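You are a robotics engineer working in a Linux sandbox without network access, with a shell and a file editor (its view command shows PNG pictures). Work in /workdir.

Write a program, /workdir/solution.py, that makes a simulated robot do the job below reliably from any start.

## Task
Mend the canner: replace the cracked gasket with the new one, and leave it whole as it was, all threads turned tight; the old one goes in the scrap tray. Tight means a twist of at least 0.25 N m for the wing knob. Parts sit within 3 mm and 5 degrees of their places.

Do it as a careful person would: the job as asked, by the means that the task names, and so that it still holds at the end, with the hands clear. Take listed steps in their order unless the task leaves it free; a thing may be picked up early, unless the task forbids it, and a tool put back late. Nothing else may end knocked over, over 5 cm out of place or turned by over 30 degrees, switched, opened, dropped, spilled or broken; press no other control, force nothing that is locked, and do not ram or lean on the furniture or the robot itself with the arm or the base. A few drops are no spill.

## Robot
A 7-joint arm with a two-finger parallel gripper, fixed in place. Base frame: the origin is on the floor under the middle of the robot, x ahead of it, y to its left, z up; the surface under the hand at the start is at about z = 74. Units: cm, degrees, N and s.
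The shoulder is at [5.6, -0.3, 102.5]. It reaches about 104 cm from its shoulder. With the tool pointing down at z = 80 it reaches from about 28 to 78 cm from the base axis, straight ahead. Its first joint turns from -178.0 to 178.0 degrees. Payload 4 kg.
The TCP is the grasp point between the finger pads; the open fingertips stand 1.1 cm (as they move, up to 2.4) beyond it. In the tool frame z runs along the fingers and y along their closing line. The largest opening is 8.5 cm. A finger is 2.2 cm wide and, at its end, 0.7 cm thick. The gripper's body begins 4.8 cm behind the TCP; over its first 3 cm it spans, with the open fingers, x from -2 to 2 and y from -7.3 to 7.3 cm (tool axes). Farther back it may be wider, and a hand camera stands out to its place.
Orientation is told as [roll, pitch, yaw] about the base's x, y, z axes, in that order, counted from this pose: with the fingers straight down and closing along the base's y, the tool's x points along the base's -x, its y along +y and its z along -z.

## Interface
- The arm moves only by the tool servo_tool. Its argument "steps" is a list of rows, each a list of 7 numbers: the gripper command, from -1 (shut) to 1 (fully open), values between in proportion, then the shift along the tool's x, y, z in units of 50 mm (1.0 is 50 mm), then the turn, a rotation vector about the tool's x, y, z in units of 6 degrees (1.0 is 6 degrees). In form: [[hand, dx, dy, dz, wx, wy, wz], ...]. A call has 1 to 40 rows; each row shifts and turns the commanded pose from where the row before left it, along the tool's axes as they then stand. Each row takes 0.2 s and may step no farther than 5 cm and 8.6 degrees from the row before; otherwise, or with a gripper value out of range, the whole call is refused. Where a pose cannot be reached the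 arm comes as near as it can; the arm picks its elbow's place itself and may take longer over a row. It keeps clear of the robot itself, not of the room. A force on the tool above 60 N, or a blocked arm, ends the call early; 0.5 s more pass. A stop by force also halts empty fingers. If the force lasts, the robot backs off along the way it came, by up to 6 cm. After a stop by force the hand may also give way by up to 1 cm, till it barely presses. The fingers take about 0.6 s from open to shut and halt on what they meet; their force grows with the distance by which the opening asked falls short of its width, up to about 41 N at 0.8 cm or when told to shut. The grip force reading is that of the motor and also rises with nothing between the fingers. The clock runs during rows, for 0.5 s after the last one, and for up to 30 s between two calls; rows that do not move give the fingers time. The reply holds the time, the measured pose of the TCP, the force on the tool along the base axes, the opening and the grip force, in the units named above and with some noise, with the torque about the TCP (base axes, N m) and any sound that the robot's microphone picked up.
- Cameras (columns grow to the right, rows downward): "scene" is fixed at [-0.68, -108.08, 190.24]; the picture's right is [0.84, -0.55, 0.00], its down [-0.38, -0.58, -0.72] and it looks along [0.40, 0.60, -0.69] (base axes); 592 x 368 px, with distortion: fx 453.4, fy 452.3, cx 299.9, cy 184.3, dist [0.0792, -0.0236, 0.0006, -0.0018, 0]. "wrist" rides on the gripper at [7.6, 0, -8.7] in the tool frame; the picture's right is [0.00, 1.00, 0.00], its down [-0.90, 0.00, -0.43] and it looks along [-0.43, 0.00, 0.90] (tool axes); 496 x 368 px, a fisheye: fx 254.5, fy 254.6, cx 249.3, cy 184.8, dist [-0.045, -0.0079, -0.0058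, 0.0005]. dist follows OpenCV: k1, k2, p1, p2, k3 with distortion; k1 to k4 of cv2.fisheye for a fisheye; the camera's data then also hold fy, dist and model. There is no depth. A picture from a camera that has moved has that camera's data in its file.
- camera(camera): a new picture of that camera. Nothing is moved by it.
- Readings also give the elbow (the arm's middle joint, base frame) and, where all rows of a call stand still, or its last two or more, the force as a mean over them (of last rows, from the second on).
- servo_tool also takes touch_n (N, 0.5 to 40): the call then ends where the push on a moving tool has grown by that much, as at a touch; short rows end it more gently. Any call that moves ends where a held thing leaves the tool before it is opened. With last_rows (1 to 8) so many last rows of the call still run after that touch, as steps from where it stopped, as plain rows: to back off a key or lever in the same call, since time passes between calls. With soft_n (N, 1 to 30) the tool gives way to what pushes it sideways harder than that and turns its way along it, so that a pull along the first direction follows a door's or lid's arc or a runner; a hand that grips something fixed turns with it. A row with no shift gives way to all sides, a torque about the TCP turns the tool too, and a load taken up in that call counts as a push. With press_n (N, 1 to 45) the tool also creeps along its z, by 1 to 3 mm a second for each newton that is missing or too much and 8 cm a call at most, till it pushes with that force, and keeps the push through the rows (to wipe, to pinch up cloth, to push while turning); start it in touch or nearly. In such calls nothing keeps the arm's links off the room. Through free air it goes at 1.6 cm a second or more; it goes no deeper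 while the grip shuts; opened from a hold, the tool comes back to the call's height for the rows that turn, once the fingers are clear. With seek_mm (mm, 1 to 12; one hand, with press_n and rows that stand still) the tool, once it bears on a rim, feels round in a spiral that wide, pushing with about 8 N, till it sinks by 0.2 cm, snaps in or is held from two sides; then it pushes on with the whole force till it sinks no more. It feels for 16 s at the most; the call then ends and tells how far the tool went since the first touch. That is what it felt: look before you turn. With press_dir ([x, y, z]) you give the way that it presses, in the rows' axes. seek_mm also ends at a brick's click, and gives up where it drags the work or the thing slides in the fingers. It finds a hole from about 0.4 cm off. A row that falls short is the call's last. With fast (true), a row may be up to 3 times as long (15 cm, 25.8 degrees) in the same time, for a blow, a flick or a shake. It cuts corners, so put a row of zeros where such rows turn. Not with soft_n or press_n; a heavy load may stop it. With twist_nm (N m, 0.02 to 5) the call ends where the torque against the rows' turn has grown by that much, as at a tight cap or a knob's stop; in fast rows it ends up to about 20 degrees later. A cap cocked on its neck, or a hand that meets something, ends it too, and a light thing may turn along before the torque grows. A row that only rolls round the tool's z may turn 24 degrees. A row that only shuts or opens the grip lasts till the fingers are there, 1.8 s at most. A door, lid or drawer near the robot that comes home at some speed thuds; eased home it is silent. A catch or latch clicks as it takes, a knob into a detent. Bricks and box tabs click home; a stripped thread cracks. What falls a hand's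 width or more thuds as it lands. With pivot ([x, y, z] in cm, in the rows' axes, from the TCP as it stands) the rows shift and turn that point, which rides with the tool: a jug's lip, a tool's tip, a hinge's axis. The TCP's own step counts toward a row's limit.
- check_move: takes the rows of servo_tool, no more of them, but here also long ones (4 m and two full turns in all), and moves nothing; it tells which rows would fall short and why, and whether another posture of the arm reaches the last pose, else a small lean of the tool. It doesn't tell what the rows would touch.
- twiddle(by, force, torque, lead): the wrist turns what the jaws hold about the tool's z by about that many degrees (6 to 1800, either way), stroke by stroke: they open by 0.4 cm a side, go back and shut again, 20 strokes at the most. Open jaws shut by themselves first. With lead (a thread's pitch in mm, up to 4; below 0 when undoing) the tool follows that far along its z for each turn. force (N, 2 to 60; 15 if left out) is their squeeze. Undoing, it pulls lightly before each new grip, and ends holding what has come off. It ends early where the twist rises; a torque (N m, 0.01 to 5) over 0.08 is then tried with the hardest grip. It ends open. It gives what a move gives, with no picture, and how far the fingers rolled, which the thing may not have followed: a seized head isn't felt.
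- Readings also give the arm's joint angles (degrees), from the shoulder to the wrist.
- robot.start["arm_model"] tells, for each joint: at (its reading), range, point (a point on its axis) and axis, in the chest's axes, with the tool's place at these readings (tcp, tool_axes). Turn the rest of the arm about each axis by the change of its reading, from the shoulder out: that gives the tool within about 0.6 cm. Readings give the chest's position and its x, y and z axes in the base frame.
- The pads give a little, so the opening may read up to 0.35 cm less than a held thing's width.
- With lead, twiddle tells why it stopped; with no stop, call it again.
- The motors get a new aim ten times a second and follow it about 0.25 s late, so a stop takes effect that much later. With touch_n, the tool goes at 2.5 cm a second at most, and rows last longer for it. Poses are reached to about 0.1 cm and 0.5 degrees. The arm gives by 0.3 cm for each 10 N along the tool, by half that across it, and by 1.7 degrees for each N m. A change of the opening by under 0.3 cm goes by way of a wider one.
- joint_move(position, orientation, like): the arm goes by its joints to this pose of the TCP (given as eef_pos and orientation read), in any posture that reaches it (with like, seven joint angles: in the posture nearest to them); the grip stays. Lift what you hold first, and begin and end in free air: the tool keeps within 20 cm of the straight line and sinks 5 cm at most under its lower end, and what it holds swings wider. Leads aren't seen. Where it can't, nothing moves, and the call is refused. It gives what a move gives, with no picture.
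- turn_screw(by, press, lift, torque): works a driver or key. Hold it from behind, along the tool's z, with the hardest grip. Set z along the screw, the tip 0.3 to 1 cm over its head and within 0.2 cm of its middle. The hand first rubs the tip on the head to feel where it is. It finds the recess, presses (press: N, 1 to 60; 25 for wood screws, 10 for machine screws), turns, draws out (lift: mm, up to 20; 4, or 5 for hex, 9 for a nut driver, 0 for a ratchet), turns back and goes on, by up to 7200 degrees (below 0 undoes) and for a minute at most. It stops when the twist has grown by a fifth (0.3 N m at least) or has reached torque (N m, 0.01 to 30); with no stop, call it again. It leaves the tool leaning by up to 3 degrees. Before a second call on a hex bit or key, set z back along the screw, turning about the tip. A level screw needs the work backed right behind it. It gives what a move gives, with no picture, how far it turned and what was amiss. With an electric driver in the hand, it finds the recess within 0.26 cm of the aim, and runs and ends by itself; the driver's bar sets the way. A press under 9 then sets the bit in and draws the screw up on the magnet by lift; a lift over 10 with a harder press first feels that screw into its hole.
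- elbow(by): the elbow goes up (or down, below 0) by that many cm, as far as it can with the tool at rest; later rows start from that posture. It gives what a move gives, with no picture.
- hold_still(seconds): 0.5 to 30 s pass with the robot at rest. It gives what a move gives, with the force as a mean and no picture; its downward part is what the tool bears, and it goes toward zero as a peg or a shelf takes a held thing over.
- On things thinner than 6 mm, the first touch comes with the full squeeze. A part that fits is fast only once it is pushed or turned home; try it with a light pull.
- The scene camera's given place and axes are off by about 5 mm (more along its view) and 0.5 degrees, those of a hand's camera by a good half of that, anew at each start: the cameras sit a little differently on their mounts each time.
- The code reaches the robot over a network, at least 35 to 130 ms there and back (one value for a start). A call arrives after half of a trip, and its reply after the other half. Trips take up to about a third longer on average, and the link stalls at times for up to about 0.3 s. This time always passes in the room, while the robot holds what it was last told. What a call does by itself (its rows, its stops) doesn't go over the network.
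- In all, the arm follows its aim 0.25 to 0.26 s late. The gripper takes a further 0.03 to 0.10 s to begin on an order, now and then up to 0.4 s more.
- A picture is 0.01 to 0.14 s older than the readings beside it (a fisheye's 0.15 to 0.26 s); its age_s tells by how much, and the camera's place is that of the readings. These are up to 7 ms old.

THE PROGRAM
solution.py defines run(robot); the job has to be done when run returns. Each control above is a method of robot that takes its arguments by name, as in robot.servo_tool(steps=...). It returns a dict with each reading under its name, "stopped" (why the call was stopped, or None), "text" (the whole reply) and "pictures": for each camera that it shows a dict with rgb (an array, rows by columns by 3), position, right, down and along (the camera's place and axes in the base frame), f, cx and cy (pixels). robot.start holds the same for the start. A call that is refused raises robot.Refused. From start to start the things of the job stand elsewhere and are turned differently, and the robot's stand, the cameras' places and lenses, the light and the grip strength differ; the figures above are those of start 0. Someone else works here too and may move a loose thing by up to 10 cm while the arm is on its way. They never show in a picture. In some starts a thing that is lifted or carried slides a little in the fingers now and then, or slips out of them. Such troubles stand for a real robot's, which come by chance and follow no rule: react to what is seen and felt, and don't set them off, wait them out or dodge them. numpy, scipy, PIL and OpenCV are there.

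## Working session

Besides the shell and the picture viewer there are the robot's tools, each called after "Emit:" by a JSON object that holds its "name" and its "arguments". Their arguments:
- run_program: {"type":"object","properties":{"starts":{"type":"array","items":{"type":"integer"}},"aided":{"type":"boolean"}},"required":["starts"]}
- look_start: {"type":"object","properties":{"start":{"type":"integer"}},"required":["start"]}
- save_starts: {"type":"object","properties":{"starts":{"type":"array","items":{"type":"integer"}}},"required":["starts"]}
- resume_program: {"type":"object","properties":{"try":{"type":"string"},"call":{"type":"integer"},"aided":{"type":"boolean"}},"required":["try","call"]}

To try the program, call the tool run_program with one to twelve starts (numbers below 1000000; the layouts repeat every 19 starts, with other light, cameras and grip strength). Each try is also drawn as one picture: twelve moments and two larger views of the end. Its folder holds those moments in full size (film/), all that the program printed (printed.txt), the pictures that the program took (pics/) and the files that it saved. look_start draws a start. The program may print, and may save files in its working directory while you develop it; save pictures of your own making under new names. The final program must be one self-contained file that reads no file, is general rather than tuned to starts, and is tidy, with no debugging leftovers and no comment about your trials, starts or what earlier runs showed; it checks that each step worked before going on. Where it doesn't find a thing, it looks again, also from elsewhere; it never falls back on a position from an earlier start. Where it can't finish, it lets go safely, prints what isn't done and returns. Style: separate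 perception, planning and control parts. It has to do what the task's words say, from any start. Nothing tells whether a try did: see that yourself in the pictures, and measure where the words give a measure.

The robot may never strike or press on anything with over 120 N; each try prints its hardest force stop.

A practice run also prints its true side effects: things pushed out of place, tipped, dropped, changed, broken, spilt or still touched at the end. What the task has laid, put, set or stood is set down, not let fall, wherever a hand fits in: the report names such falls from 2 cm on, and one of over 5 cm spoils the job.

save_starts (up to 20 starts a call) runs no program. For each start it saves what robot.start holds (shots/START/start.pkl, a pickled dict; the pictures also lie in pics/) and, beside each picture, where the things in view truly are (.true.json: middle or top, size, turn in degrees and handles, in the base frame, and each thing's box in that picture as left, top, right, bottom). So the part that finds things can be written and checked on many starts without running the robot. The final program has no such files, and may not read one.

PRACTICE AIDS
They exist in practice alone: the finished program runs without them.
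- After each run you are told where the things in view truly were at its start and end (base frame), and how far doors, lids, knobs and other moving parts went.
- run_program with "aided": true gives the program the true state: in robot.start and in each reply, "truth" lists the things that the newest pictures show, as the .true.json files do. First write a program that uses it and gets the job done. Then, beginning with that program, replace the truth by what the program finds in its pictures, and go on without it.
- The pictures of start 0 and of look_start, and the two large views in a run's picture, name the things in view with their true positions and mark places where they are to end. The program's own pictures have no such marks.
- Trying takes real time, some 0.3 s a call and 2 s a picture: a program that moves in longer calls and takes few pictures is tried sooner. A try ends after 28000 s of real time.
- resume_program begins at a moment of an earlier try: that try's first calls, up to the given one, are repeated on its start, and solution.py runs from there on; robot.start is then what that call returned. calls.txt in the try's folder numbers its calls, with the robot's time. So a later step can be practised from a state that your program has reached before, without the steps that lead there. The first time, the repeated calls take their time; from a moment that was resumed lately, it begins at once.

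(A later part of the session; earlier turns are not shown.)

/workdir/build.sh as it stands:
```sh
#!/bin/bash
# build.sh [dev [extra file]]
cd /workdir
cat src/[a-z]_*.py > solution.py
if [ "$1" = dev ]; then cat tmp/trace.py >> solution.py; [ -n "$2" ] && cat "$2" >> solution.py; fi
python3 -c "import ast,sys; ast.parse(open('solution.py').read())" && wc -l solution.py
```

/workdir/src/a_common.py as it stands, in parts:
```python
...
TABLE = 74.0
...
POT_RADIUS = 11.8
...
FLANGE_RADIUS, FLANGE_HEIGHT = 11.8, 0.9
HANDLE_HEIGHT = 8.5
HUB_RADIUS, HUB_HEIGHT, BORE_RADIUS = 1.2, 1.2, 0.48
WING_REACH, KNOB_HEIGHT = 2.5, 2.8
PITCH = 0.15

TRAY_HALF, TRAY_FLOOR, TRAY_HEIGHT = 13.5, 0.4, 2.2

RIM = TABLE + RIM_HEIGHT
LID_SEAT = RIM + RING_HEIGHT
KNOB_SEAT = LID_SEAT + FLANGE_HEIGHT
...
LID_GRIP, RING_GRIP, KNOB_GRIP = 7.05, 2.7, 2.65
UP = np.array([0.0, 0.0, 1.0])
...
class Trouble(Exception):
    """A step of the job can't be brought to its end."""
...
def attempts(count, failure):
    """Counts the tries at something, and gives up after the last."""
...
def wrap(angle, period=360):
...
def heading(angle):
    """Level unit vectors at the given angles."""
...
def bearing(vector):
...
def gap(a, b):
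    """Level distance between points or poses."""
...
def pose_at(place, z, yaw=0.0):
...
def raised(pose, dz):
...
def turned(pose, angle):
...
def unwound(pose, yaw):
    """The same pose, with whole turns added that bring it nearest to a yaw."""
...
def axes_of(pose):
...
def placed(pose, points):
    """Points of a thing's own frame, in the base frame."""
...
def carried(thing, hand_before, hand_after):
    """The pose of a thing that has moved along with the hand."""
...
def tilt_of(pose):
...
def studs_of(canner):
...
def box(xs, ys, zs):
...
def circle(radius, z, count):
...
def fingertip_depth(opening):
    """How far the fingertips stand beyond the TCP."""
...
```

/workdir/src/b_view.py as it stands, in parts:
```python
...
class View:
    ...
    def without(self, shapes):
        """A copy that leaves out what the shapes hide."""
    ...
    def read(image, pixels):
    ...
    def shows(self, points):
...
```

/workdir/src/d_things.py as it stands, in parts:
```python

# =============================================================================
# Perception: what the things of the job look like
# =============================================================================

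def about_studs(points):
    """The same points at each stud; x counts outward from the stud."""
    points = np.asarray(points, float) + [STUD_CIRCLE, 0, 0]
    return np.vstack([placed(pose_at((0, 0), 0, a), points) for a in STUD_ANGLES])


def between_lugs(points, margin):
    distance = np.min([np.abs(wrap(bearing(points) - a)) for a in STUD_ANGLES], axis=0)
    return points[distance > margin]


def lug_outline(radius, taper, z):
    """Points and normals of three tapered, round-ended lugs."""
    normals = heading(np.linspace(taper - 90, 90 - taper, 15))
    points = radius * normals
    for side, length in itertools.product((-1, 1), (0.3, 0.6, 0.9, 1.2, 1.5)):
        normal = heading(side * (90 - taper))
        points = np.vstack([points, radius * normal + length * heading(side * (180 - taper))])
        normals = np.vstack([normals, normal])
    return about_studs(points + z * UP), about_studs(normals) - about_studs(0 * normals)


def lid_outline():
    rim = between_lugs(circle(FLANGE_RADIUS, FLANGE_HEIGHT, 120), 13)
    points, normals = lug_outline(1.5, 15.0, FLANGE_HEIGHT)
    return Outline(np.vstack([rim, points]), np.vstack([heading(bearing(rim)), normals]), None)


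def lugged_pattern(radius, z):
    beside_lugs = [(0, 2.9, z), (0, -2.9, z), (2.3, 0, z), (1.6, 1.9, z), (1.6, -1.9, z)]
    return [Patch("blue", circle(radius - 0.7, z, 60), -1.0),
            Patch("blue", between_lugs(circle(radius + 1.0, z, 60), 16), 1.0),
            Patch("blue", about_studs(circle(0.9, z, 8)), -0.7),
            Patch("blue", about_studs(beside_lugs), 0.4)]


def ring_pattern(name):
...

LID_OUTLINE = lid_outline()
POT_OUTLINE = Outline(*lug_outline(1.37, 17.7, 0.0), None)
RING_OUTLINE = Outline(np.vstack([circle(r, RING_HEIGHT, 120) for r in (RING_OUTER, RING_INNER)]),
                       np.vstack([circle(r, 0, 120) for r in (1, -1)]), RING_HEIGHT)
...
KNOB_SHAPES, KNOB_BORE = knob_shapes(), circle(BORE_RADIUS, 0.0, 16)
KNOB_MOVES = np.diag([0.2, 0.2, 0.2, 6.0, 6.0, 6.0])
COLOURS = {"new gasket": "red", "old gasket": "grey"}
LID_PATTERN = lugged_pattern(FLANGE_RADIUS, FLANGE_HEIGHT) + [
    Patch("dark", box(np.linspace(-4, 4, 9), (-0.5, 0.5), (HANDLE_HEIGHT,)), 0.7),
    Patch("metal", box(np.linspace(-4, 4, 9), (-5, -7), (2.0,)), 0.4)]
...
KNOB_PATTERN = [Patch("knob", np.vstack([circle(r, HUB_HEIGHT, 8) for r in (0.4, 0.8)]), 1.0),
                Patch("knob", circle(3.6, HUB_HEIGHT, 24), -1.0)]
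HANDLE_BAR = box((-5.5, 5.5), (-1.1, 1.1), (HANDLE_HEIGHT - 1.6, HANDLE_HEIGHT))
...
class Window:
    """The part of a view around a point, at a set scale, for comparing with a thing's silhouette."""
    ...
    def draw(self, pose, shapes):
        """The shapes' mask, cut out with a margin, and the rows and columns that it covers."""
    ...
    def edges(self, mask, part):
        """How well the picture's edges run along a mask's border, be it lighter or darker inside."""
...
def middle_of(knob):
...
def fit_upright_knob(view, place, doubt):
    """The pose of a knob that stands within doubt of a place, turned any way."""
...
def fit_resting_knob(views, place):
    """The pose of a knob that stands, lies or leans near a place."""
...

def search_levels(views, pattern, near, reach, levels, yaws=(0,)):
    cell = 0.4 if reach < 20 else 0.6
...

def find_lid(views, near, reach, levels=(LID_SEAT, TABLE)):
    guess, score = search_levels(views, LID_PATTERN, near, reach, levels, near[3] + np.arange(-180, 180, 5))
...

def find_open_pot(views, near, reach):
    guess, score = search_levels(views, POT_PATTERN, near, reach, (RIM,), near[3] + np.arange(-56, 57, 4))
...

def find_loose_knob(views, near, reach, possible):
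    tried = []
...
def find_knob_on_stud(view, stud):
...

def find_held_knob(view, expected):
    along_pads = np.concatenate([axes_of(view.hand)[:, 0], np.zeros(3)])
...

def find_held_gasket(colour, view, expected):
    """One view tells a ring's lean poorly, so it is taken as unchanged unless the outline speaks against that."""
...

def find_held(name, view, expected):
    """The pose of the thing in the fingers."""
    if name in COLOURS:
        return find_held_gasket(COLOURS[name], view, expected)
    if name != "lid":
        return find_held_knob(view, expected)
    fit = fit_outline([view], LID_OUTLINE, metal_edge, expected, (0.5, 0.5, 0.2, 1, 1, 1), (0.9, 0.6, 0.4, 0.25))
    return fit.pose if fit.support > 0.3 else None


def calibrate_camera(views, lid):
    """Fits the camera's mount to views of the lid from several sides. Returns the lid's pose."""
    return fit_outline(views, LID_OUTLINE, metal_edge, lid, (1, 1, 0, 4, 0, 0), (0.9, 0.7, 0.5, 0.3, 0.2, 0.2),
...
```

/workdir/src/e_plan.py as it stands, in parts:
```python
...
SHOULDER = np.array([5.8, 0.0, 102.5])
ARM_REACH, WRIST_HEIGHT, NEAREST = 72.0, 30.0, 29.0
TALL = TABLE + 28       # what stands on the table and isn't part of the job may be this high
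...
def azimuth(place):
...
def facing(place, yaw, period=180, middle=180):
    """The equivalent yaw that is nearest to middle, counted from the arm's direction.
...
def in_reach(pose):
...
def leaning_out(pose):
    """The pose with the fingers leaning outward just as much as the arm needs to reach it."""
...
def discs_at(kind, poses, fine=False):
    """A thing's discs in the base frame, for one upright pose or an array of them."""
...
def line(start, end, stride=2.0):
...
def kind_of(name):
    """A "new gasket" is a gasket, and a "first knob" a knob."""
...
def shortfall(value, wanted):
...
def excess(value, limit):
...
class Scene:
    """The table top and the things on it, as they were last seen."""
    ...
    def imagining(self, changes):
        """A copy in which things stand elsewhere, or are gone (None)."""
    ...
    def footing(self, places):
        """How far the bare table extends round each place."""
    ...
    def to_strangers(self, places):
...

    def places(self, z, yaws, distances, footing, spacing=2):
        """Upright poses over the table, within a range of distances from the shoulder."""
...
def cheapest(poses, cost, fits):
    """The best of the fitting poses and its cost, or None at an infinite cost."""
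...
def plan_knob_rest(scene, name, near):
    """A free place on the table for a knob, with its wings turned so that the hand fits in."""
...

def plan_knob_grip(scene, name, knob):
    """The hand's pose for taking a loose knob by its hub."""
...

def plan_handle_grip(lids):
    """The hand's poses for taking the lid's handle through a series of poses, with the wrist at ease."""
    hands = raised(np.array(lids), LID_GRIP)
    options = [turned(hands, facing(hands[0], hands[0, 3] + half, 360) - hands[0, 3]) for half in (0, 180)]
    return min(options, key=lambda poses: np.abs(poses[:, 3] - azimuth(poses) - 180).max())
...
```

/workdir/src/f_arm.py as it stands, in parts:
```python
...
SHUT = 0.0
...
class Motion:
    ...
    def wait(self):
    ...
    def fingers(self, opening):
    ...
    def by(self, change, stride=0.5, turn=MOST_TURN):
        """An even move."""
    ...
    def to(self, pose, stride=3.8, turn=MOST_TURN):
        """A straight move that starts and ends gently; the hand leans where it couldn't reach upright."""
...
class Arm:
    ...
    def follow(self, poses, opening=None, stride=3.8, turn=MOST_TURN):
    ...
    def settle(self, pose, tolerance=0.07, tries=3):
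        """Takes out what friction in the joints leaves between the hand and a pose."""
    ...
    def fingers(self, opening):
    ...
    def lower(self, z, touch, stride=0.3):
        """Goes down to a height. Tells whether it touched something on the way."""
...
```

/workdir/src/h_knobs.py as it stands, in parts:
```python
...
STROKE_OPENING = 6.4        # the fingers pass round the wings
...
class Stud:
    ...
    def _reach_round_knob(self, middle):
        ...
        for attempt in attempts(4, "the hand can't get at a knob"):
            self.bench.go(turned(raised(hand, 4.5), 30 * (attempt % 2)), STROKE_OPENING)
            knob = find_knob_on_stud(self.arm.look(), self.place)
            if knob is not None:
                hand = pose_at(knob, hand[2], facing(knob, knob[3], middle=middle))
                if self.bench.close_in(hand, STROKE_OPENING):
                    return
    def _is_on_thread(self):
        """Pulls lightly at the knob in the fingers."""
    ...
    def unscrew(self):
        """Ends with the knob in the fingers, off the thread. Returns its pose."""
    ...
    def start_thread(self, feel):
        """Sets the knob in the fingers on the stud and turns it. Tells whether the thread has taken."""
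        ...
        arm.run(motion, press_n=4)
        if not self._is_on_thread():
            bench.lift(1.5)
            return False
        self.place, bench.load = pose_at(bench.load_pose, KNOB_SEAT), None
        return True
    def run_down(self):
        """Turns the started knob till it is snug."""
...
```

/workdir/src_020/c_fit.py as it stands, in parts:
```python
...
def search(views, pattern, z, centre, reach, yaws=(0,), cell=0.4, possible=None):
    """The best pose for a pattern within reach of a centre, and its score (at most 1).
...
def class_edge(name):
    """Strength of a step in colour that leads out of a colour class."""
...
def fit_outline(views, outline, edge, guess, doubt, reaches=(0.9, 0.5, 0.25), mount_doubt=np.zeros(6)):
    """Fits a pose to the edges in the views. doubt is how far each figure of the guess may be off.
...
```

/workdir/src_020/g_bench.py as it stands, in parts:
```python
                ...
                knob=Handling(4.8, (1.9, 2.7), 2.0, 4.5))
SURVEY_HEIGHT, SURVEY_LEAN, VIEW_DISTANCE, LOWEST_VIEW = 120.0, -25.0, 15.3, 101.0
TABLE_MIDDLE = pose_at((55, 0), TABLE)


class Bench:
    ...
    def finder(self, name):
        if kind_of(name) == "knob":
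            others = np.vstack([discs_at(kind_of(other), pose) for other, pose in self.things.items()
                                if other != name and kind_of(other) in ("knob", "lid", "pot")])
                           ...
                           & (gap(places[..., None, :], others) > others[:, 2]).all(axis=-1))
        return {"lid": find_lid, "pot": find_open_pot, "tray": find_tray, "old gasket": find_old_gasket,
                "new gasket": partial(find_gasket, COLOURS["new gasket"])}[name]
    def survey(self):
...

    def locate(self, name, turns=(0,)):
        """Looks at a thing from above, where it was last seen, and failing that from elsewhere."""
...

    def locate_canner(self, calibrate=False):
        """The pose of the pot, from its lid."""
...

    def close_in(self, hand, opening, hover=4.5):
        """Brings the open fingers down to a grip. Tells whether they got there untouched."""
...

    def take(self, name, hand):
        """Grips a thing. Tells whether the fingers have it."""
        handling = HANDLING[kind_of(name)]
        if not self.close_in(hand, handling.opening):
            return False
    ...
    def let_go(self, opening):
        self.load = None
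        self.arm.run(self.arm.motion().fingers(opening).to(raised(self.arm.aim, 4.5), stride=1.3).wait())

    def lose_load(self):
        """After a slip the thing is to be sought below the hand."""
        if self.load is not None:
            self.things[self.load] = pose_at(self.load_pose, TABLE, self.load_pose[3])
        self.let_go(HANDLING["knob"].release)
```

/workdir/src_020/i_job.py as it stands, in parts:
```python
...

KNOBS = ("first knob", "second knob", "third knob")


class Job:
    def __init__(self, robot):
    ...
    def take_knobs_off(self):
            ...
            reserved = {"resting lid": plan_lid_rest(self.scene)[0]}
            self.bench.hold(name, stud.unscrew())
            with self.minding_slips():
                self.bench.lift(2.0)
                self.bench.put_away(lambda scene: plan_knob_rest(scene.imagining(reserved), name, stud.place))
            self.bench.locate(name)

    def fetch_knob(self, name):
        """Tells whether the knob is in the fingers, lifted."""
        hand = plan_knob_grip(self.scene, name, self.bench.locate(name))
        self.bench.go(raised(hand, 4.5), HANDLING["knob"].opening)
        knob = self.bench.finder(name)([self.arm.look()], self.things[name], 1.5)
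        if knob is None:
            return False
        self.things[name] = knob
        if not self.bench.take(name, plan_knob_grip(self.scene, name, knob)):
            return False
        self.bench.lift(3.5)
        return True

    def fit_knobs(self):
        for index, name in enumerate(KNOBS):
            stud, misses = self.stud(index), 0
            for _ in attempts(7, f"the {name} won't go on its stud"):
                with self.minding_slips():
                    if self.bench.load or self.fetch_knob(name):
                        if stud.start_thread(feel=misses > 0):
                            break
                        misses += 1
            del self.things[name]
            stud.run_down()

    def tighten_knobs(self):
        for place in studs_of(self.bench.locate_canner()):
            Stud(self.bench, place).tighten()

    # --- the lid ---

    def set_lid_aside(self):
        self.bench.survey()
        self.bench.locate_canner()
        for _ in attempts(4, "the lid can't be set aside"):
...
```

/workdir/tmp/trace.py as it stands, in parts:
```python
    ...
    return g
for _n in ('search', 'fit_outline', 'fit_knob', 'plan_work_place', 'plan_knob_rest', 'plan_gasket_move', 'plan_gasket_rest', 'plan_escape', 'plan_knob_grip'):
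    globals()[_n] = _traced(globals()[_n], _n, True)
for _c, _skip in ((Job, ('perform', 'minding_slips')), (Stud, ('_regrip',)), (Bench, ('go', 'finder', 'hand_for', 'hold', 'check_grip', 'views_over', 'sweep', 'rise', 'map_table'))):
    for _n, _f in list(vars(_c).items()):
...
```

```bash
cd /workdir && python3 - <<'EOF'
def sub(f, a, b):
    s = open(f).read(); assert s.count(a) == 1, (f, a, s.count(a)); open(f, 'w').write(s.replace(a, b))
def between(f, a, b, new):
    s = open(f).read(); i = s.index(a); j = s.index(b, i); open(f, 'w').write(s[:i] + new + s[j:])

sub('src/a_common.py', '''PITCH = 0.15
''', '''PITCH = 0.15
KNOBS = ("first knob", "second knob", "third knob")     # in the order of the studs
''')
sub('src/i_job.py', '''KNOBS = ("first knob", "second knob", "third knob")


''', '')

f = 'src/c_fit.py'
s = open(f).read() + '''

def fit_level_or_leaning(views, outline, edge, guess, doubt, reaches=(0.9, 0.5, 0.25)):
    """Pictures tell height and lean poorly, so they are left as guessed unless the outline speaks against that."""
    level = fit_outline(views, outline, edge, guess, np.multiply(doubt, (1, 1, 0, 1, 0, 0)), reaches)
    leaning = fit_outline(views, outline, edge, guess, doubt, reaches)
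    return level if level.support > 0.65 * leaning.support else leaning
'''
open(f, 'w').write(s)

f = 'src/d_things.py'
between(f, 'def find_lid(', 'def find_open_pot', '''def handle_match(views, lid):
    middle = placed(lid, [HANDLE_HEIGHT * UP])
    windows = [Window(view, middle[0], 8.0) for view in views if view.shows(middle)[0]]
    return sum(window.edges(*window.draw(lid, [HANDLE_BAR])) for window in windows)


def find_lid(views, near, reach, levels=(LID_SEAT, TABLE)):
    """The outline repeats with each lug; the handle tells which way the lid is turned."""
    guess, score = search_levels(views, LID_PATTERN, near, reach, levels, near[3] + np.arange(-180, 180, 5))
    if score < 0.42:
        return None
    fit = fit_level_or_leaning(views, LID_OUTLINE, metal_edge, guess, (1, 1, 1, 4, 3, 3), (1.2, 0.9, 0.6, 0.4, 0.25))
    pose = max((turned(fit.pose, angle) for angle in (0, 120, -120)), key=partial(handle_match, views))
    return unwound(pose, near[3]) if fit.support > 0.25 else None


''')
between(f, 'def find_loose_knob(', 'def find_held_knob', '''def knob_like_places(views, near, reach, ground):
    """Yields places where something like a knob shows, each with its score and the nearest views of it."""
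    views, tried = [view.without(ground.cover) for view in views], []

    def untried(places):
        return np.all([ground.possible(places)] + [gap(places, place) > 2.5 for place in tried], axis=0)

    for _ in range(4):
        place, score = search(views, KNOB_PATTERN, ground.z, near, reach, cell=0.25, possible=untried)
        if score < 0.45:
            return
        tried.append(place)
        showing = [view for view in views if view.shows(placed(place, [HUB_HEIGHT * UP]))[0]]
        if showing:
            yield score, place, sorted(showing, key=lambda view: gap(view.place, place))[:3]


def find_loose_knob(views, near, reach, grounds):
    candidates = [found for ground in grounds for found in knob_like_places(views, near, reach, ground)]
    for _, place, showing in sorted(candidates, key=lambda found: -found[0])[:5]:
        pose, match = fit_resting_knob(showing, place)
        if match > 0.43:
            if tilt_of(pose) < 10:
                pose = pose_at(pose, pose[2], pose[3])
            clearance = placed(pose, KNOB_POINTS)[:, 2].min() - place[2]
            return raised(pose, -clearance) if clearance < 0.5 else pose
    return None


def find_standing_knob(view, place, doubt):
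    pose, match = fit_upright_knob(view, place, doubt)
    return pose if match > 0.42 else None


''')
between(f, 'def find_held_gasket(', 'def calibrate_camera', '''def find_held(name, view, expected):
    """The pose of the thing in the fingers."""
    if name in KNOBS:
        return find_held_knob(view, expected)
    if name in COLOURS:
        fit = fit_level_or_leaning([view], RING_OUTLINE, class_edge(COLOURS[name]), expected, (0.5, 0.5, 0.2, 0, 2, 2))
    else:
        fit = fit_outline([view], LID_OUTLINE, metal_edge, expected, (0.5, 0.5, 0.2, 1, 1, 1), (0.9, 0.6, 0.4, 0.25))
    return fit.pose if fit.support > 0.3 else None


''')
sub(f, '''def search_levels(''', '''# A level on which a knob may lie: its height, a test of places, and convex shapes that may hide the knob.
Ground = namedtuple("Ground", "z possible cover")


def search_levels(''')
sub(f, '''KNOB_MOVES = np.diag''', '''KNOB_POINTS = np.vstack([filled(shape, 0.15) for shape in KNOB_SHAPES])
KNOB_MOVES = np.diag''')
sub(f, '''LID_OUTLINE = lid_outline()''', '''def filled(shape, spacing):
    """Points spread through a convex shape, its corners among them."""
    points = np.linspace(shape[:, None], shape, 13).reshape(-1, 3)
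    return points[np.unique(np.round(points / spacing), axis=0, return_index=True)[1]]


LID_OUTLINE = lid_outline()''')

f = 'src/e_plan.py'
sub(f, '''    def places(self, z, yaws, distances, footing, spacing=2):''', '''    def other_knobs(self, name):
        """The poses of the other two knobs; those that aren't loose are on their studs."""
        return [self.things.get(other, pose_at(stud, KNOB_SEAT))
                for other, stud in zip(KNOBS, studs_of(self.things["pot"])) if other != name]

    def grounds(self, name):
        """Where a loose knob may be: on the table, or on the rim of the lid."""
        pot, lid = self.things["pot"], self.things["lid"]

        def vacant(places, z):
            return np.all([(gap(places, knob) > 2.8) | (abs(knob[2] - z) > 6) for knob in self.other_knobs(name)], 0)

        def on_table(places):
            outside = np.minimum(gap(places, pot), gap(places, lid)) > POT_RADIUS + 0.6
            return vacant(places, TABLE) & outside & (self.footing(places) > 0)

        def on_lid(places):
            return vacant(places, lid[2]) & (np.abs(gap(places, lid) - FLANGE_RADIUS) < 3.2)

        canner = [np.vstack([circle(radius, z, 24) for z in heights]) + [x, y, 0]
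                  for kind in ("pot", "lid") for x, y, radius, *heights in discs_at(kind, self.things[kind], True)]
        return [Ground(TABLE, on_table, canner), Ground(lid[2] + FLANGE_HEIGHT, on_lid, [])]

    def places(self, z, yaws, distances, footing, spacing=2):''')
between(f, 'def plan_knob_grip(', 'def plan_handle_grip', '''def plan_knob_grip(scene, name):
    """The hand's pose for taking a knob by its hub, or None unless it stands on the table with room round it."""
    knob = scene.things[name]
    if tilt_of(knob) > 0 or knob[2] > TABLE + 0.1 or not NEAREST < gap(knob, SHOULDER) < 70:
        return None
    hands = np.array([pose_at(knob, TABLE + KNOB_GRIP, facing(knob, knob[3] + half, 360)) for half in (0, 180)])
    wrist = np.abs(hands[:, 3] - azimuth(knob) - 180)
    room = scene.room("hand", hands, (name,), headroom=0)
    return cheapest(hands, 0.01 * wrist + 8 * shortfall(room, 1.0), (wrist < 140) & (room > 0))[0]


''')
open('src/e_right.py', 'w').write('''

# =============================================================================
# Planning: righting a knob that has fallen, or that the upright hand can't get at
# =============================================================================

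PITCH_RANGE = (-35, 60)     # of the hand, about its closing line; above 0 the camera comes on top
RIGHTS_ITSELF = 30          # a knob that is let go with less tilt falls upright
PAD_HALF_WIDTH, FINGER_PLAY = 1.1, 1.3
OVERHEAD = TALL + 5

Grip = namedtuple("Grip", "cost hand width")


def pitched(position, yaw, pitch):
    return np.array([*position[:3], yaw, *(pitch * heading(yaw + 90)[:2])])


def hand_spheres(opening):
    """The gripper, the camera and the wrist as spheres (x, y, z, radius) in the hand's frame."""
    half, tip = opening / 2, -fingertip_depth(opening)
    pad = box(np.linspace(-1, 1, 5) * PAD_HALF_WIDTH, (half, half + 0.7), (tip, tip + 1.2, tip + 2.4))
    side = np.vstack([np.pad(pad, ((0, 0), (0, 1))), [0, half + 0.6, tip + 3.4, 1.1], [0, half + 1.4, tip + 5, 1.7],
                      [0, 2.0, 7, 2.4], [0, 5.0, 7, 2.4]])
    return np.vstack([side, side * [1, -1, 1, 1], [-7.8, 0, 10, 4], [[0, 0, z, 5.2] for z in range(13, 34, 4)]])


class Obstacles:
    """All that a leaning hand has to keep clear of, but for the knob that it is after."""

    def __init__(self, scene, name):
        things = [discs_at(kind_of(other), pose, True) for other, pose in scene.things.items() if other not in KNOBS]
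        knobs = [discs_at("knob", knob) for knob in scene.other_knobs(name)]
        self.scene, self.discs = scene, np.vstack(things + knobs + [[0, 0, np.inf, 0, TABLE]])

    def allow(self, hand, opening):
        spheres = hand_spheres(opening)
        centres = placed(hand, spheres[:, :3])
        z = centres[:, 2:]
        apart = np.max([gap(centres[:, None], self.discs) - self.discs[:, 2],
                        z - self.discs[:, 4], self.discs[:, 3] - z], axis=0).min(axis=1)
        from_strangers = np.maximum(self.scene.to_strangers(centres), z[:, 0] - TALL)
        return (np.minimum(apart, from_strangers) >= spheres[:, 3]).all()

    def way_to(self, hand, width, slant):
        """Poses that lead down and then along the fingers, for the length slant, to the hand's pose; or None."""
        before = np.array([*placed(hand, slant * UP), *hand[3:]])
        way = [raised(before, shortfall(before[2], OVERHEAD)), before, hand]
        near_wrist = np.linalg.norm(placed(hand, WRIST_HEIGHT * UP) - SHOULDER) < NEAREST + 1
        if near_wrist or not (in_reach(hand) and in_reach(before) and self.allow(hand, width)):
            return None
        poses = np.vstack([line(hand, before, 1.0), line(before, way[0], 3.0)])
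        return way if all(self.allow(leaning_out(pose), width + FINGER_PLAY) for pose in poses) else None


def over_ground(hand, knob, width):
    """How far the lowest points of the knob and of the fingers are above the table."""
    fingertips = box((-PAD_HALF_WIDTH, PAD_HALF_WIDTH), (0,), (-fingertip_depth(width),))
    return placed(knob, KNOB_POINTS)[:, 2].min() - TABLE, placed(hand, fingertips)[:, 2].min() - TABLE


def righting(hand, knob, width):
    """The hand's pitch that brings a held knob nearest to upright, and how much it then lacks, in degrees."""
    x, _, z = axes_of(hand).T @ axes_of(knob)[:, 2]
    pitch = np.clip(np.degrees(np.arctan2(-x, z)), *PITCH_RANGE)
    end = pitched(hand, hand[3], pitch)
    righted = carried(knob, hand, end)
    knob_height, finger_height = over_ground(end, righted, width)
    return pitch, tilt_of(righted) + 60 * excess(knob_height, finger_height)


def pinch(points, along, tip):
    """How pads that are centred at x = along and end at z = tip would close on points along y.

    Returns the middle and the width of the hold, and a measure of how unsure it is; or None.
    """
    depth = np.minimum(PAD_HALF_WIDTH - np.abs(points[:, 0] - along), points[:, 2] - tip)
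    if depth.max() < 0.3:
        return None
    narrow, held, wide = (points[depth > margin] for margin in (0.2, 0, -0.2))
    low, high = held[:, 1].min(), held[:, 1].max()
    left, right = held[held[:, 1] < low + 0.08][:, ::2], held[held[:, 1] > high - 0.08][:, ::2]
    skew = gap(left[:, None], right).min() / max(high - low, 0.1)
    doubt = np.ptp(wide[:, 1]) - np.ptp(narrow[:, 1])
    return ((low + high) / 2, high - low, 3 * skew + 6 * doubt) if skew < 0.4 and doubt < 0.3 else None


def knob_grips(knob):
    """Yields the ways of holding a knob with the closing line level. Those that can stand it up cost less."""
    middle, points = middle_of(knob), placed(knob, KNOB_POINTS)
    for turn, pitch in itertools.product(range(0, 360, 15), (-35, -25, -12, 0, 12, 25, 35, 45)):
        frame = pitched(middle, facing(knob, bearing(axes_of(knob)[:, 0]) + turn, 360), pitch)
        wrist = abs(frame[3] - azimuth(knob) - 180)
        own, (rise, _, upright) = (points - middle) @ axes_of(frame), axes_of(frame)[2]
        for along, lift in itertools.product((-1.0, -0.5, 0, 0.5, 1.0), (0.05, 0.45, 0.9)):
            tip = (points[:, 2].min() + lift - middle[2] - along * rise + PAD_HALF_WIDTH * abs(rise)) / upright
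            hold = pinch(own, along, tip)
            if hold is not None and hold[1] > 1.5 and wrist < 145:
                across, width, unsure = hold
                hand = pitched(placed(frame, [along, across, tip + fingertip_depth(width)]), frame[3], pitch)
                final_pitch, lack = righting(hand, knob, width)
                effort = 0.1 * excess(lack, 12) + 0.01 * abs(final_pitch) if lack < RIGHTS_ITSELF else 8
                yield Grip(unsure + effort + 0.015 * abs(pitch) + 0.004 * wrist, hand, width)


def plan_awkward_grip(scene, name, failed):
    """The hand's way to the best grip at a knob that isn't like the failed ones, and the width of the hold."""
    obstacles = Obstacles(scene, name)

    def cost(grip):
        return grip.cost + 3 * sum(np.linalg.norm((grip.hand - hand)[3:]) < 20 for hand in failed)

    for grip in sorted(knob_grips(scene.things[name]), key=cost):
        for slant in (4.5, 15):
            way = obstacles.way_to(grip.hand, grip.width, slant)
            if way is not None:
                return way, grip.width
    raise Trouble(f"the hand can't get at the {name}")


def plan_righting(scene, name, knob, hand, width):
    """The hand's way for setting a held knob on a free part of the table.

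    It comes to stand if the hand can pitch far enough. If not, it is laid sideways to the arm, for a better grip.
    """
    pitch, lack = righting(hand, knob, width)
    turns = (0, 25, -25)
    if lack >= RIGHTS_ITSELF:
        pitch, top = hand[4:] @ heading(hand[3] + 90)[:2], bearing(axes_of(knob)[:, 2]) - hand[3] + 180
        turns = sorted(range(-120, 121, 30), key=lambda turn: abs(abs(wrap(top + turn)) - 80))[:3]
    places = scene.places(TABLE, (0,), (40, 66), 6.0)
    room = scene.room("knob", places, (name,))
    cost = 0.05 * gap(places, knob) + shortfall(room, 9) + shortfall(scene.footing(places), 12)
    obstacles = Obstacles(scene, name)
    for index in np.argsort(cost):
        for turn in turns:
            end = pitched(places[index], azimuth(places[index]) + 180 + turn, pitch)
            end = raised(end, 0.1 - min(over_ground(end, carried(knob, hand, end), width)))
            way = obstacles.way_to(end, width, 0) if room[index] > 3 else None
            if way is not None:
                return way
    raise Trouble(f"there is no room for the {name}")
''')

f = 'src/g_bench.py'
between(f, '        if kind_of(name) == "knob":\n            others', '        return {"lid"', '''        if name in KNOBS:
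            return partial(find_loose_knob, grounds=self.scene.grounds(name))
''')
between(f, '    def locate(self, name, turns=(0,)):', '    def locate_canner', '''    def views_round_canner(self):
        pot = self.things["pot"]
        sides = [pot[:3] + 15 * heading(azimuth(pot) + angle) for angle in (-95, 0, 95)]
        return [view for side in sides for view in self.views_over(side, LOWEST_VIEW)]

    def locate(self, name, turns=(0,)):
        """Looks at a thing from above, where it was last seen, and failing that from elsewhere."""
        things, find = self.things, self.finder(name)
        for attempt in attempts(5, f"the {name} can't be found"):
            near = things[name]
            height = near[2] + KNOB_VIEW if name in KNOBS else max(near[2] + VIEW_DISTANCE, LOWEST_VIEW)
            self.views = self.views_over(near, height, np.add(turns, 25 * (attempt % 2)))
            for reach in (2, 14):
                pose = find(self.views, near, reach)
                if pose is not None:
                    break
            seen_well = pose is not None and gap(pose, near) < 5 and abs(pose[2] - near[2]) < 5
            for look in (partial(self.sweep, attempt), self.views_round_canner):
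                if pose is None:
                    pose = find(look(), pose_at(TABLE_MIDDLE, TABLE, near[3]), 75)
            if pose is not None:
                things[name] = pose
            if seen_well:
                return pose

''')
sub(f, "SURVEY_HEIGHT, SURVEY_LEAN, VIEW_DISTANCE, LOWEST_VIEW = 120.0, -25.0, 15.3, 101.0", "SURVEY_HEIGHT, SURVEY_LEAN = 120.0, -25.0\nVIEW_DISTANCE, KNOB_VIEW, LOWEST_VIEW = 15.3, 9.0, 101.0")
between(f, '    def close_in(self, hand, opening, hover=4.5):', '    def take(self', '''    def close_in(self, way, opening):
        """Brings the open fingers down a way to a grip. Tells whether they got there untouched."""
        self.go(way[0], opening)
        motion = self.arm.motion()
        for pose in way[1:]:
            motion.to(pose, stride=0.6)
        if self.arm.run(motion, touch_n=6):
            self.back_out(way)
            return False
        self.arm.settle(way[-1], tries=2)
        return True

    def back_out(self, way):
        self.arm.follow([pose for pose in way[::-1] if pose[2] > self.arm.pose[2] + 0.5], stride=1.5)

''')
sub(f, "if not self.close_in(hand, handling.opening):", "if not self.close_in([raised(hand, HOVER), hand], handling.opening):")
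sub(f, "TABLE_MIDDLE = pose_at((55, 0), TABLE)\n", "TABLE_MIDDLE = pose_at((55, 0), TABLE)\nHOVER = 4.5     # above a grip\n")
sub(f, "to(raised(self.arm.aim, 4.5), stride=1.3)", "to(raised(self.arm.aim, HOVER), stride=1.3)")
between(f, '    def lose_load(self):', '        self.let_go(HANDLING["knob"].release)', '''    def lose_load(self):
        """After a slip the thing is to be sought below the hand."""
        if self.load is not None:
            pose = self.load_pose
            over_pot = pose[2] > RIM - 1 and gap(pose, self.things["pot"]) < (15 if self.load in KNOBS else 6)
            self.things[self.load] = pose_at(pose, LID_SEAT if over_pot else TABLE, pose[3])
''')
sub(f, '''        self.let_go(HANDLING["knob"].release)
''', '''        self.let_go(HANDLING["knob"].release)

    def take_awkwardly(self, name, way, width):
        """Grips a knob at the end of a way and comes back along it. Tells whether the fingers have the knob."""
        if self.close_in(way, width + FINGER_PLAY):
            self.arm.fingers(SHUT)
            if abs(self.arm.opening - width) < 0.7:
                self.hold(name, self.things[name])
            else:
                self.arm.fingers(max(width, self.arm.opening) + FINGER_PLAY)
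            self.back_out(way)
            self.check_grip()
        return self.load is not None

    def put_awkwardly(self, way):
        """Sets the load on the table at the end of a way, by feel."""
        self.go(way[0])
        touch = HANDLING["knob"].touch
        if not self.arm.run(self.arm.motion().to(raised(way[-1], 1.0), stride=1.0).wait(), touch_n=touch + 2):
            self.arm.lower(way[-1][2] - 1.0, touch, stride=0.15)
        self.things[self.load] = pose_at(self.load_pose, TABLE)
        self.let_go(self.arm.opening + FINGER_PLAY + 0.4)
        self.rise()
''')

f = 'src/h_knobs.py'
sub(f, "raised(hand, 4.5)", "raised(hand, HOVER)")
sub(f, "find_knob_on_stud(self.arm.look(), self.place)", "find_standing_knob(self.arm.look(), self.place, 0.3)")
sub(f, "self.bench.close_in(hand, STROKE_OPENING)", "self.bench.close_in([raised(hand, HOVER), hand], STROKE_OPENING)")

f = 'src/i_job.py'
between(f, '            self.bench.hold(name, stud.unscrew())', '    def tighten_knobs', '''            self.bench.hold(name, stud.unscrew())
            for _ in attempts(5, f"the {name} can't be set aside"):
                with self.minding_slips():
                    if self.bench.load or self.take_knob(name):
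                        self.bench.lift(2.0)
                        self.bench.put_away(lambda scene: plan_knob_rest(scene.imagining(reserved), name, stud.place))
                        break
            self.right_knob(name)

    def right_knob(self, name):
        """Sees to it that a loose knob stands on the table, with room round it. Returns the hand's grip at it."""
        failed = []
        for _ in attempts(8, f"the {name} can't be stood up"):
            for turns in ((0,), (-90, 0, 90)):
                self.bench.locate(name, turns)
                hand = plan_knob_grip(self.scene, name)
                if hand is not None:
                    return hand
            way, width = plan_awkward_grip(self.scene, name, failed)
            failed.append(way[-1])
            with self.minding_slips():
                if self.bench.take_awkwardly(name, way, width):
                    failed.pop()
                    self.bench.put_awkwardly(plan_righting(self.scene, name, self.bench.load_pose, self.arm.pose, width))

    def take_knob(self, name):
        """Tells whether the knob is in the fingers."""
        self.bench.go(raised(self.right_knob(name), HOVER), HANDLING["knob"].opening)
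        knob = find_standing_knob(self.arm.look(), self.things[name], 0.6)
        if knob is None:
            return False
        self.things[name] = knob
        hand = plan_knob_grip(self.scene, name)
        return hand is not None and self.bench.take(name, hand)

    def fit_knobs(self):
        for index, name in enumerate(KNOBS):
            stud, misses = self.stud(index), 0
            for _ in attempts(9, f"the {name} won't go on its stud"):
                with self.minding_slips():
                    if self.bench.load or self.take_knob(name):
                        self.bench.lift(2.0)
                        if stud.start_thread(feel=misses > 0):
                            break
                        misses += 1
                        if misses % 2 == 0:
                            self.bench.put_away(lambda scene: plan_knob_rest(scene, name, stud.place))
            del self.things[name]
            stud.run_down()

''')
sub('src/h_knobs.py', '''        if not self._is_on_thread():
            bench.lift(1.5)
            return False
''', '''        if not self._is_on_thread():
            return False
''')
sub('src/e_plan.py', "    hands = raised(np.array(lids), LID_GRIP)\n", "    hands = np.array([[*placed(lid, LID_GRIP * UP), *lid[3:]] for lid in lids])\n")
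sub('tmp/trace.py', "'plan_escape', 'plan_knob_grip'", "'plan_escape', 'plan_knob_grip', 'plan_awkward_grip', 'plan_righting'")
sub('tmp/trace.py', "'go', 'finder',", "'go', 'finder', 'back_out',")
EOF
./build.sh && python3 tmp/names.py
cat > tmp/t54.py <<'EOF'
# plans for the fallen knobs
from drops import *
out = pickle.load(open('/workdir/tmp/dropcases.pkl', 'rb'))
for c in out[int(sys.argv[1])::2]:
    if c['true'][3] == 0 and c['true'][2] > 91 and c['run'] not in ('021_start44', '021_start55'): continue
    st = pickle.load(open(sorted(glob.glob(f"/workdir/runs/{c['run']}/state*.pkl"))[0], 'rb'))
    things = dict(st['things']); things['pot'] = c['pot']; things['lid'] = raised(c['pot'], 1.2); name = KNOBS[c['index']]
    for i in range(c['index']): things[KNOBS[i]] = pose_at((200, 200), TABLE)
    things[name] = pose_at(c['true'], 74)
    scene = Scene(st['maps'][1], st['maps'][0], things)
    vs = [load(c['run'], n) for n in c['B'] or c['A']]
    t0 = time.time(); p = find_loose_knob(vs, things[name], 2, scene.grounds(name)); t1 = time.time()
    print(c['run'][4:], c['true'], 'found', p, f'{t1 - t0:.1f}s')
    if p is None: continue
    things[name] = p
    if plan_knob_grip(scene, name) is not None: print('    stands'); continue
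    try:
        way, width = plan_awkward_grip(scene, name, []); t2 = time.time(); h = way[-1]
        print('    grip', h, f'wrist {h[3] - azimuth(h) - 180:.0f} pitch {h[4:] @ heading(h[3] + 90)[:2]:.0f} w {width:.2f} slant {np.linalg.norm(way[1] - h):.0f} righting', np.array(righting(h, p, width)), f'{t2 - t1:.1f}s', 'turn', round(wrap(h[3] - bearing(axes_of(p)[:, 0]))))
        w = plan_righting(scene, name, p, h, width); e = w[-1]
        print('    put ', e, f'D {gap(e, SHOULDER):.0f} wrist {e[3] - azimuth(e) - 180:.0f}', f'{time.time() - t2:.1f}s')
    except Trouble as e: print('    TROUBLE', e, f'{time.time() - t1:.1f}s')
EOF
cd tmp && (python3 t54.py 0 > o0 2>&1 & python3 t54.py 1 > o1 2>&1; wait; cat o0 o1)
```

```text
2031 solution.py
unused ['_', 'filled', 'run']
unused methods []
long lines [1887]
start41 [ 61.5 -12.   90.7  90. ] found [  62.61  -12.53   90.8  -136.65  -35.    -81.5 ] 3.1s
    grip [ 61.49 -13.24  91.88 111.19  11.19   4.34] wrist -55 pitch -12 w 4.28 slant 5 righting [-35.    79.81] 0.5s turn -135
    put  [ 52.   -23.    76.38 213.53  -6.63  10.  ] D 52 wrist 60 0.0s
start43 [51.8  5.6 90.7 90. ] found [50.99  6.71 90.8  20.6  66.26 56.57] 3.3s
    grip [ 51.58   6.04  92.02 129.45  -0.    -0.  ] wrist -58 pitch 0 w 4.79 slant 4 righting [60.   27.21] 0.5s turn 90
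    put  [ 60.    19.    76.04 199.32  19.85 -56.62] D 57 wrist 0 0.0s
start44 [57.2 36.  91.9  0. ] found [ 57.13  36.02  90.57 101.14   0.     0.  ] 3.2s
    grip [ 57.62  36.12  92.57 191.14   0.    -0.  ] wrist -24 pitch 0 w 4.92 slant 4 righting [-0.  0.] 0.5s turn 90
    put  [ 64.    27.    76.09 204.89   0.     0.  ] D 64 wrist 0 0.0s
start44 [ 36.8  31.2  90.6 117. ] found [ 35.9   30.39  91.22 134.34 -85.65  80.15] 3.1s
    grip [ 36.42  30.93  91.59 228.07   0.    -0.  ] wrist 3 pitch 0 w 4.93 slant 4 righting [60.   62.22] 0.4s turn 90
    put  [ 62.    23.    76.09 292.26   0.     0.  ] D 61 wrist 90 0.0s
start45 [ 43.7 -30.7  75.1  90. ] found [ 43.22 -29.53  75.2   42.86  82.04  33.84] 3.1s
    grip [ 44.15 -31.79  76.3  112.88  23.03   9.72] wrist -27 pitch -25 w 4.79 slant 5 righting [60.    3.78] 0.5s turn 90
    put  [ 52.   -21.    76.71 180.56   0.58 -60.  ] D 51 wrist 25 0.0s
start48 [77.8  5.8 75.4  0. ] found [  77.69    5.87   74.   -137.45    0.      0.  ] 3.1s
    grip [ 77.01   6.61  75.99 132.55  -0.    -0.  ] wrist -53 pitch 0 w 4.92 slant 4 righting [-0.  0.] 0.5s turn -90
    put  [ 70.     7.    76.09 186.22   0.     0.  ] D 65 wrist 0 0.0s
start48 [ 50.5 -22.9  91.4  37. ] found [  49.78  -23.22   90.33 -118.93  -20.68   31.65] 3.2s
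    grip [ 50.89 -22.43  92.77 217.     0.    -0.  ] wrist 63 pitch 0 w 2.41 slant 4 righting [37.74  2.35] 0.5s turn -30
    put  [ 52.    13.    76.91 170.72  -6.09 -37.25] D 48 wrist -25 0.0s
start53 [75.5 19.6 75.1 90. ] found [74.65 20.73 75.2  12.66 75.03 47.85] 3.2s
    grip [ 74.36  19.47  76.1  167.16  -0.    -0.  ] wrist -29 pitch 0 w 4.30 slant 4 righting [60.  87.6] 0.5s turn 135
    put  [ 70.     3.    76.2  302.68   0.     0.  ] D 64 wrist 120 0.0s
start53 [ 39.7  35.3  75.  121. ] found [ 40.06  36.33  75.78 -19.73 116.17 -44.48] 3.2s
    grip [ 39.65  35.25  75.99 248.36   0.    -0.  ] wrist 22 pitch 0 w 4.94 slant 4 righting [-35.   100.47] 0.4s turn -90
    put  [ 34.    33.    76.09 319.48   0.     0.  ] D 43 wrist 90 0.0s
start55 [68.8  3.5 91.9  0. ] found [68.9   3.57 90.57 68.41  0.    0.  ] 3.1s
    grip [ 68.9    3.57  92.89 218.41   0.    -0.  ] wrist 35 pitch 0 w 2.38 slant 4 righting [-0.  0.] 0.5s turn 150
    put  [ 70.    15.    76.42 193.15   0.     0.  ] D 66 wrist 0 0.0s
start55 [ 64.8 -19.4  91.9   0. ] found [ 64.98 -19.29  90.57  49.89   0.     0.  ] 3.0s
    grip [ 65.36 -19.62  92.57 139.89  -0.    -0.  ] wrist -22 pitch 0 w 4.92 slant 4 righting [-0.  0.] 0.5s turn 90
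    put  [ 44.   -25.    76.09 146.8    0.     0.  ] D 46 wrist 0 0.0s
start56 [54.6 15.  75.1 90. ] found [ 54.37  13.66  75.2  197.68 -87.91   9.69] 3.3s
    grip [ 54.63  16.1   76.31 264.4  -24.88   2.44] wrist 66 pitch -25 w 4.70 slant 5 righting [60.    3.51] 0.4s turn 90
    put  [ 66.    17.    76.71 170.77  -9.62 -59.22] D 63 wrist -25 0.0s
start43 [ 49.3 -15.8  91.4  38. ] found [  49.73  -16.42   90.36 -127.22  -34.28  -19.19] 3.2s
    grip [ 49.97 -17.88  92.9  302.88  29.39  19.  ] wrist 145 pitch 35 w 3.48 slant 4 righting [60.   14.83] 0.7s turn 75
    put  [ 48.   -27.    76.13 172.39  -7.95 -59.47] D 50 wrist 25 0.0s
start44 [40.1 51.7 91.9  0. ] found [ 40.    51.74  90.58 123.8    0.     0.  ] 3.1s
    grip [ 40.    51.74  92.9  273.8    0.     0.  ] wrist 37 pitch 0 w 2.38 slant 4 righting [-0.  0.] 0.5s turn 150
    put  [ 64.    27.    76.42 204.89   0.     0.  ] D 64 wrist 0 0.0s
start45 [ 62.8 -26.4  75.1  90. ] found [  63.98  -27.27   75.2  -147.49  -52.66  -72.57] 3.2s
    grip [ 61.46 -25.44  76.22 143.9  -26.51 -36.36] wrist -12 pitch 45 w 4.76 slant 4 righting [-35.     9.66] 0.4s turn -90
    put  [ 52.   -21.    77.55 180.56  -0.34  35.  ] D 51 wrist 25 0.0s
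start46 [65.6 10.5 75.4  0. ] found [ 65.46  10.51  74.   159.05   0.     0.  ] 2.1s
    TROUBLE the hand can't get at the second knob 1.5s
start48 [46.3 -1.9 91.4 36. ] found [45.78 -1.15 90.28 97.87 28.41 20.4 ] 3.1s
    grip [ 46.51  -2.23  92.77 122.9   -0.    -0.  ] wrist -54 pitch 0 w 2.41 slant 4 righting [34.94  1.59] 0.5s turn 30
    put  [ 52.    13.    76.91 195.72   9.47 -33.64] D 48 wrist 0 0.0s
start54 [ 53.  -25.   75.1  90. ] found [ 53.16 -23.65  75.2   16.58  89.69  -7.  ] 3.1s
    grip [ 52.97 -26.11  76.3   85.55  24.92  -1.94] wrist -65 pitch -25 w 4.76 slant 5 righting [60.    4.96] 0.5s turn 90
    put  [ 60.   -21.    76.76 158.82 -21.68 -55.95] D 58 wrist 0 0.0s
start55 [47.  -4.4 91.9  0. ] found [47.08 -4.31 90.55 54.41  0.    0.  ] 3.2s
    grip [ 47.49  -4.6   92.54 144.41  -0.    -0.  ] wrist -29 pitch 0 w 4.92 slant 4 righting [-0.  0.] 0.5s turn 90
    put  [ 40.   -21.    76.09 148.45   0.     0.  ] D 40 wrist 0 0.0s
start56 [ 65.2 -12.4  90.7 113. ] found [  66.08  -13.31   91.27 -140.67  -78.61  -84.9 ] 3.1s
    grip [ 65.92 -13.08  91.59 140.64  -0.    -0.  ] wrist -27 pitch 0 w 4.94 slant 4 righting [-35.   118.61] 0.4s turn -90
    put  [ 68.    17.    76.09 105.29   0.     0.  ] D 64 wrist -90 0.0s
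start56 [ 47.9 -10.1  90.7  90. ] found [ 46.52  -9.88  90.85 101.78  14.45  91.34] 3.1s
    grip [ 47.87 -10.46  91.87 215.07   6.9   -9.82] wrist 49 pitch 12 w 4.33 slant 4 righting [60.   59.69] 0.5s turn 135
    put  [ 66.    17.    76.37 315.77   8.37   8.6 ] D 63 wrist 120 0.0s
```

```bash
cd /workdir && python3 - <<'EOF'
def sub(f, a, b):
    s = open(f).read(); assert s.count(a) == 1, (f, a, s.count(a)); open(f, 'w').write(s.replace(a, b))
sub('src/i_job.py', '''                    failed.pop()
                    self.bench.put_awkwardly(plan_righting(self.scene, name, self.bench.load_pose, self.arm.pose, width))
''', '''                    failed.pop()
                    knob, hand = self.bench.load_pose, self.arm.pose
                    self.bench.put_awkwardly(plan_righting(self.scene, name, knob, hand, width))
''')
EOF
cat > tmp/x_drop.py <<'EOF'


def drop_test(self):
    bench, arm = self.bench, self.arm
    rng = np.random.default_rng(int(abs(self.home[0] * 1000)) + SEED)
    self.bench.survey()
    def recover(name):
        bench.lose_load(); t = _S['last']['clock']
        try: self.right_knob(name); log('RESULT ok', name, round(_S['last']['clock'] - t))
        except Trouble as e:
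            log('RESULT trouble', name, e)
            if bench.load: self.withdraw()
            return False
        return True
    good = []
    for index, name in enumerate(KNOBS):
        stud = self.stud(index)
        bench.hold(name, stud.unscrew())
        arm.run(arm.motion().by(np.array([*(rng.uniform(0.3, 0.7) * heading(rng.uniform(0, 360)))[:2], rng.uniform(0.2, 2.0), 0, 0, 0])).wait())
        log('DROPPED', index, stud.place)
        if recover(name): good.append(name)
    for name in good[:2]:
        if self.take_knob(name):
            bench.lift(3.5)
            arm.run(arm.motion().by(np.array([0, 0, 0, 0, *(40 * heading(arm.aim[3] + rng.choice([0, 180])))[:2]]) * [1, 1, 1, 1, 1, 1] + [0, 0, 3, 0, 0, 0]).wait())
            log('DROPPED', name); recover(name)
SEED = 1
_init = Job.__init__
def _new_init(self, robot):
    _init(self, robot); self.steps = [self.steps[0], ('drop test', lambda: drop_test(self))]
Job.__init__ = _new_init
EOF
./build.sh dev tmp/x_drop.py
```

```text
2163 solution.py
```

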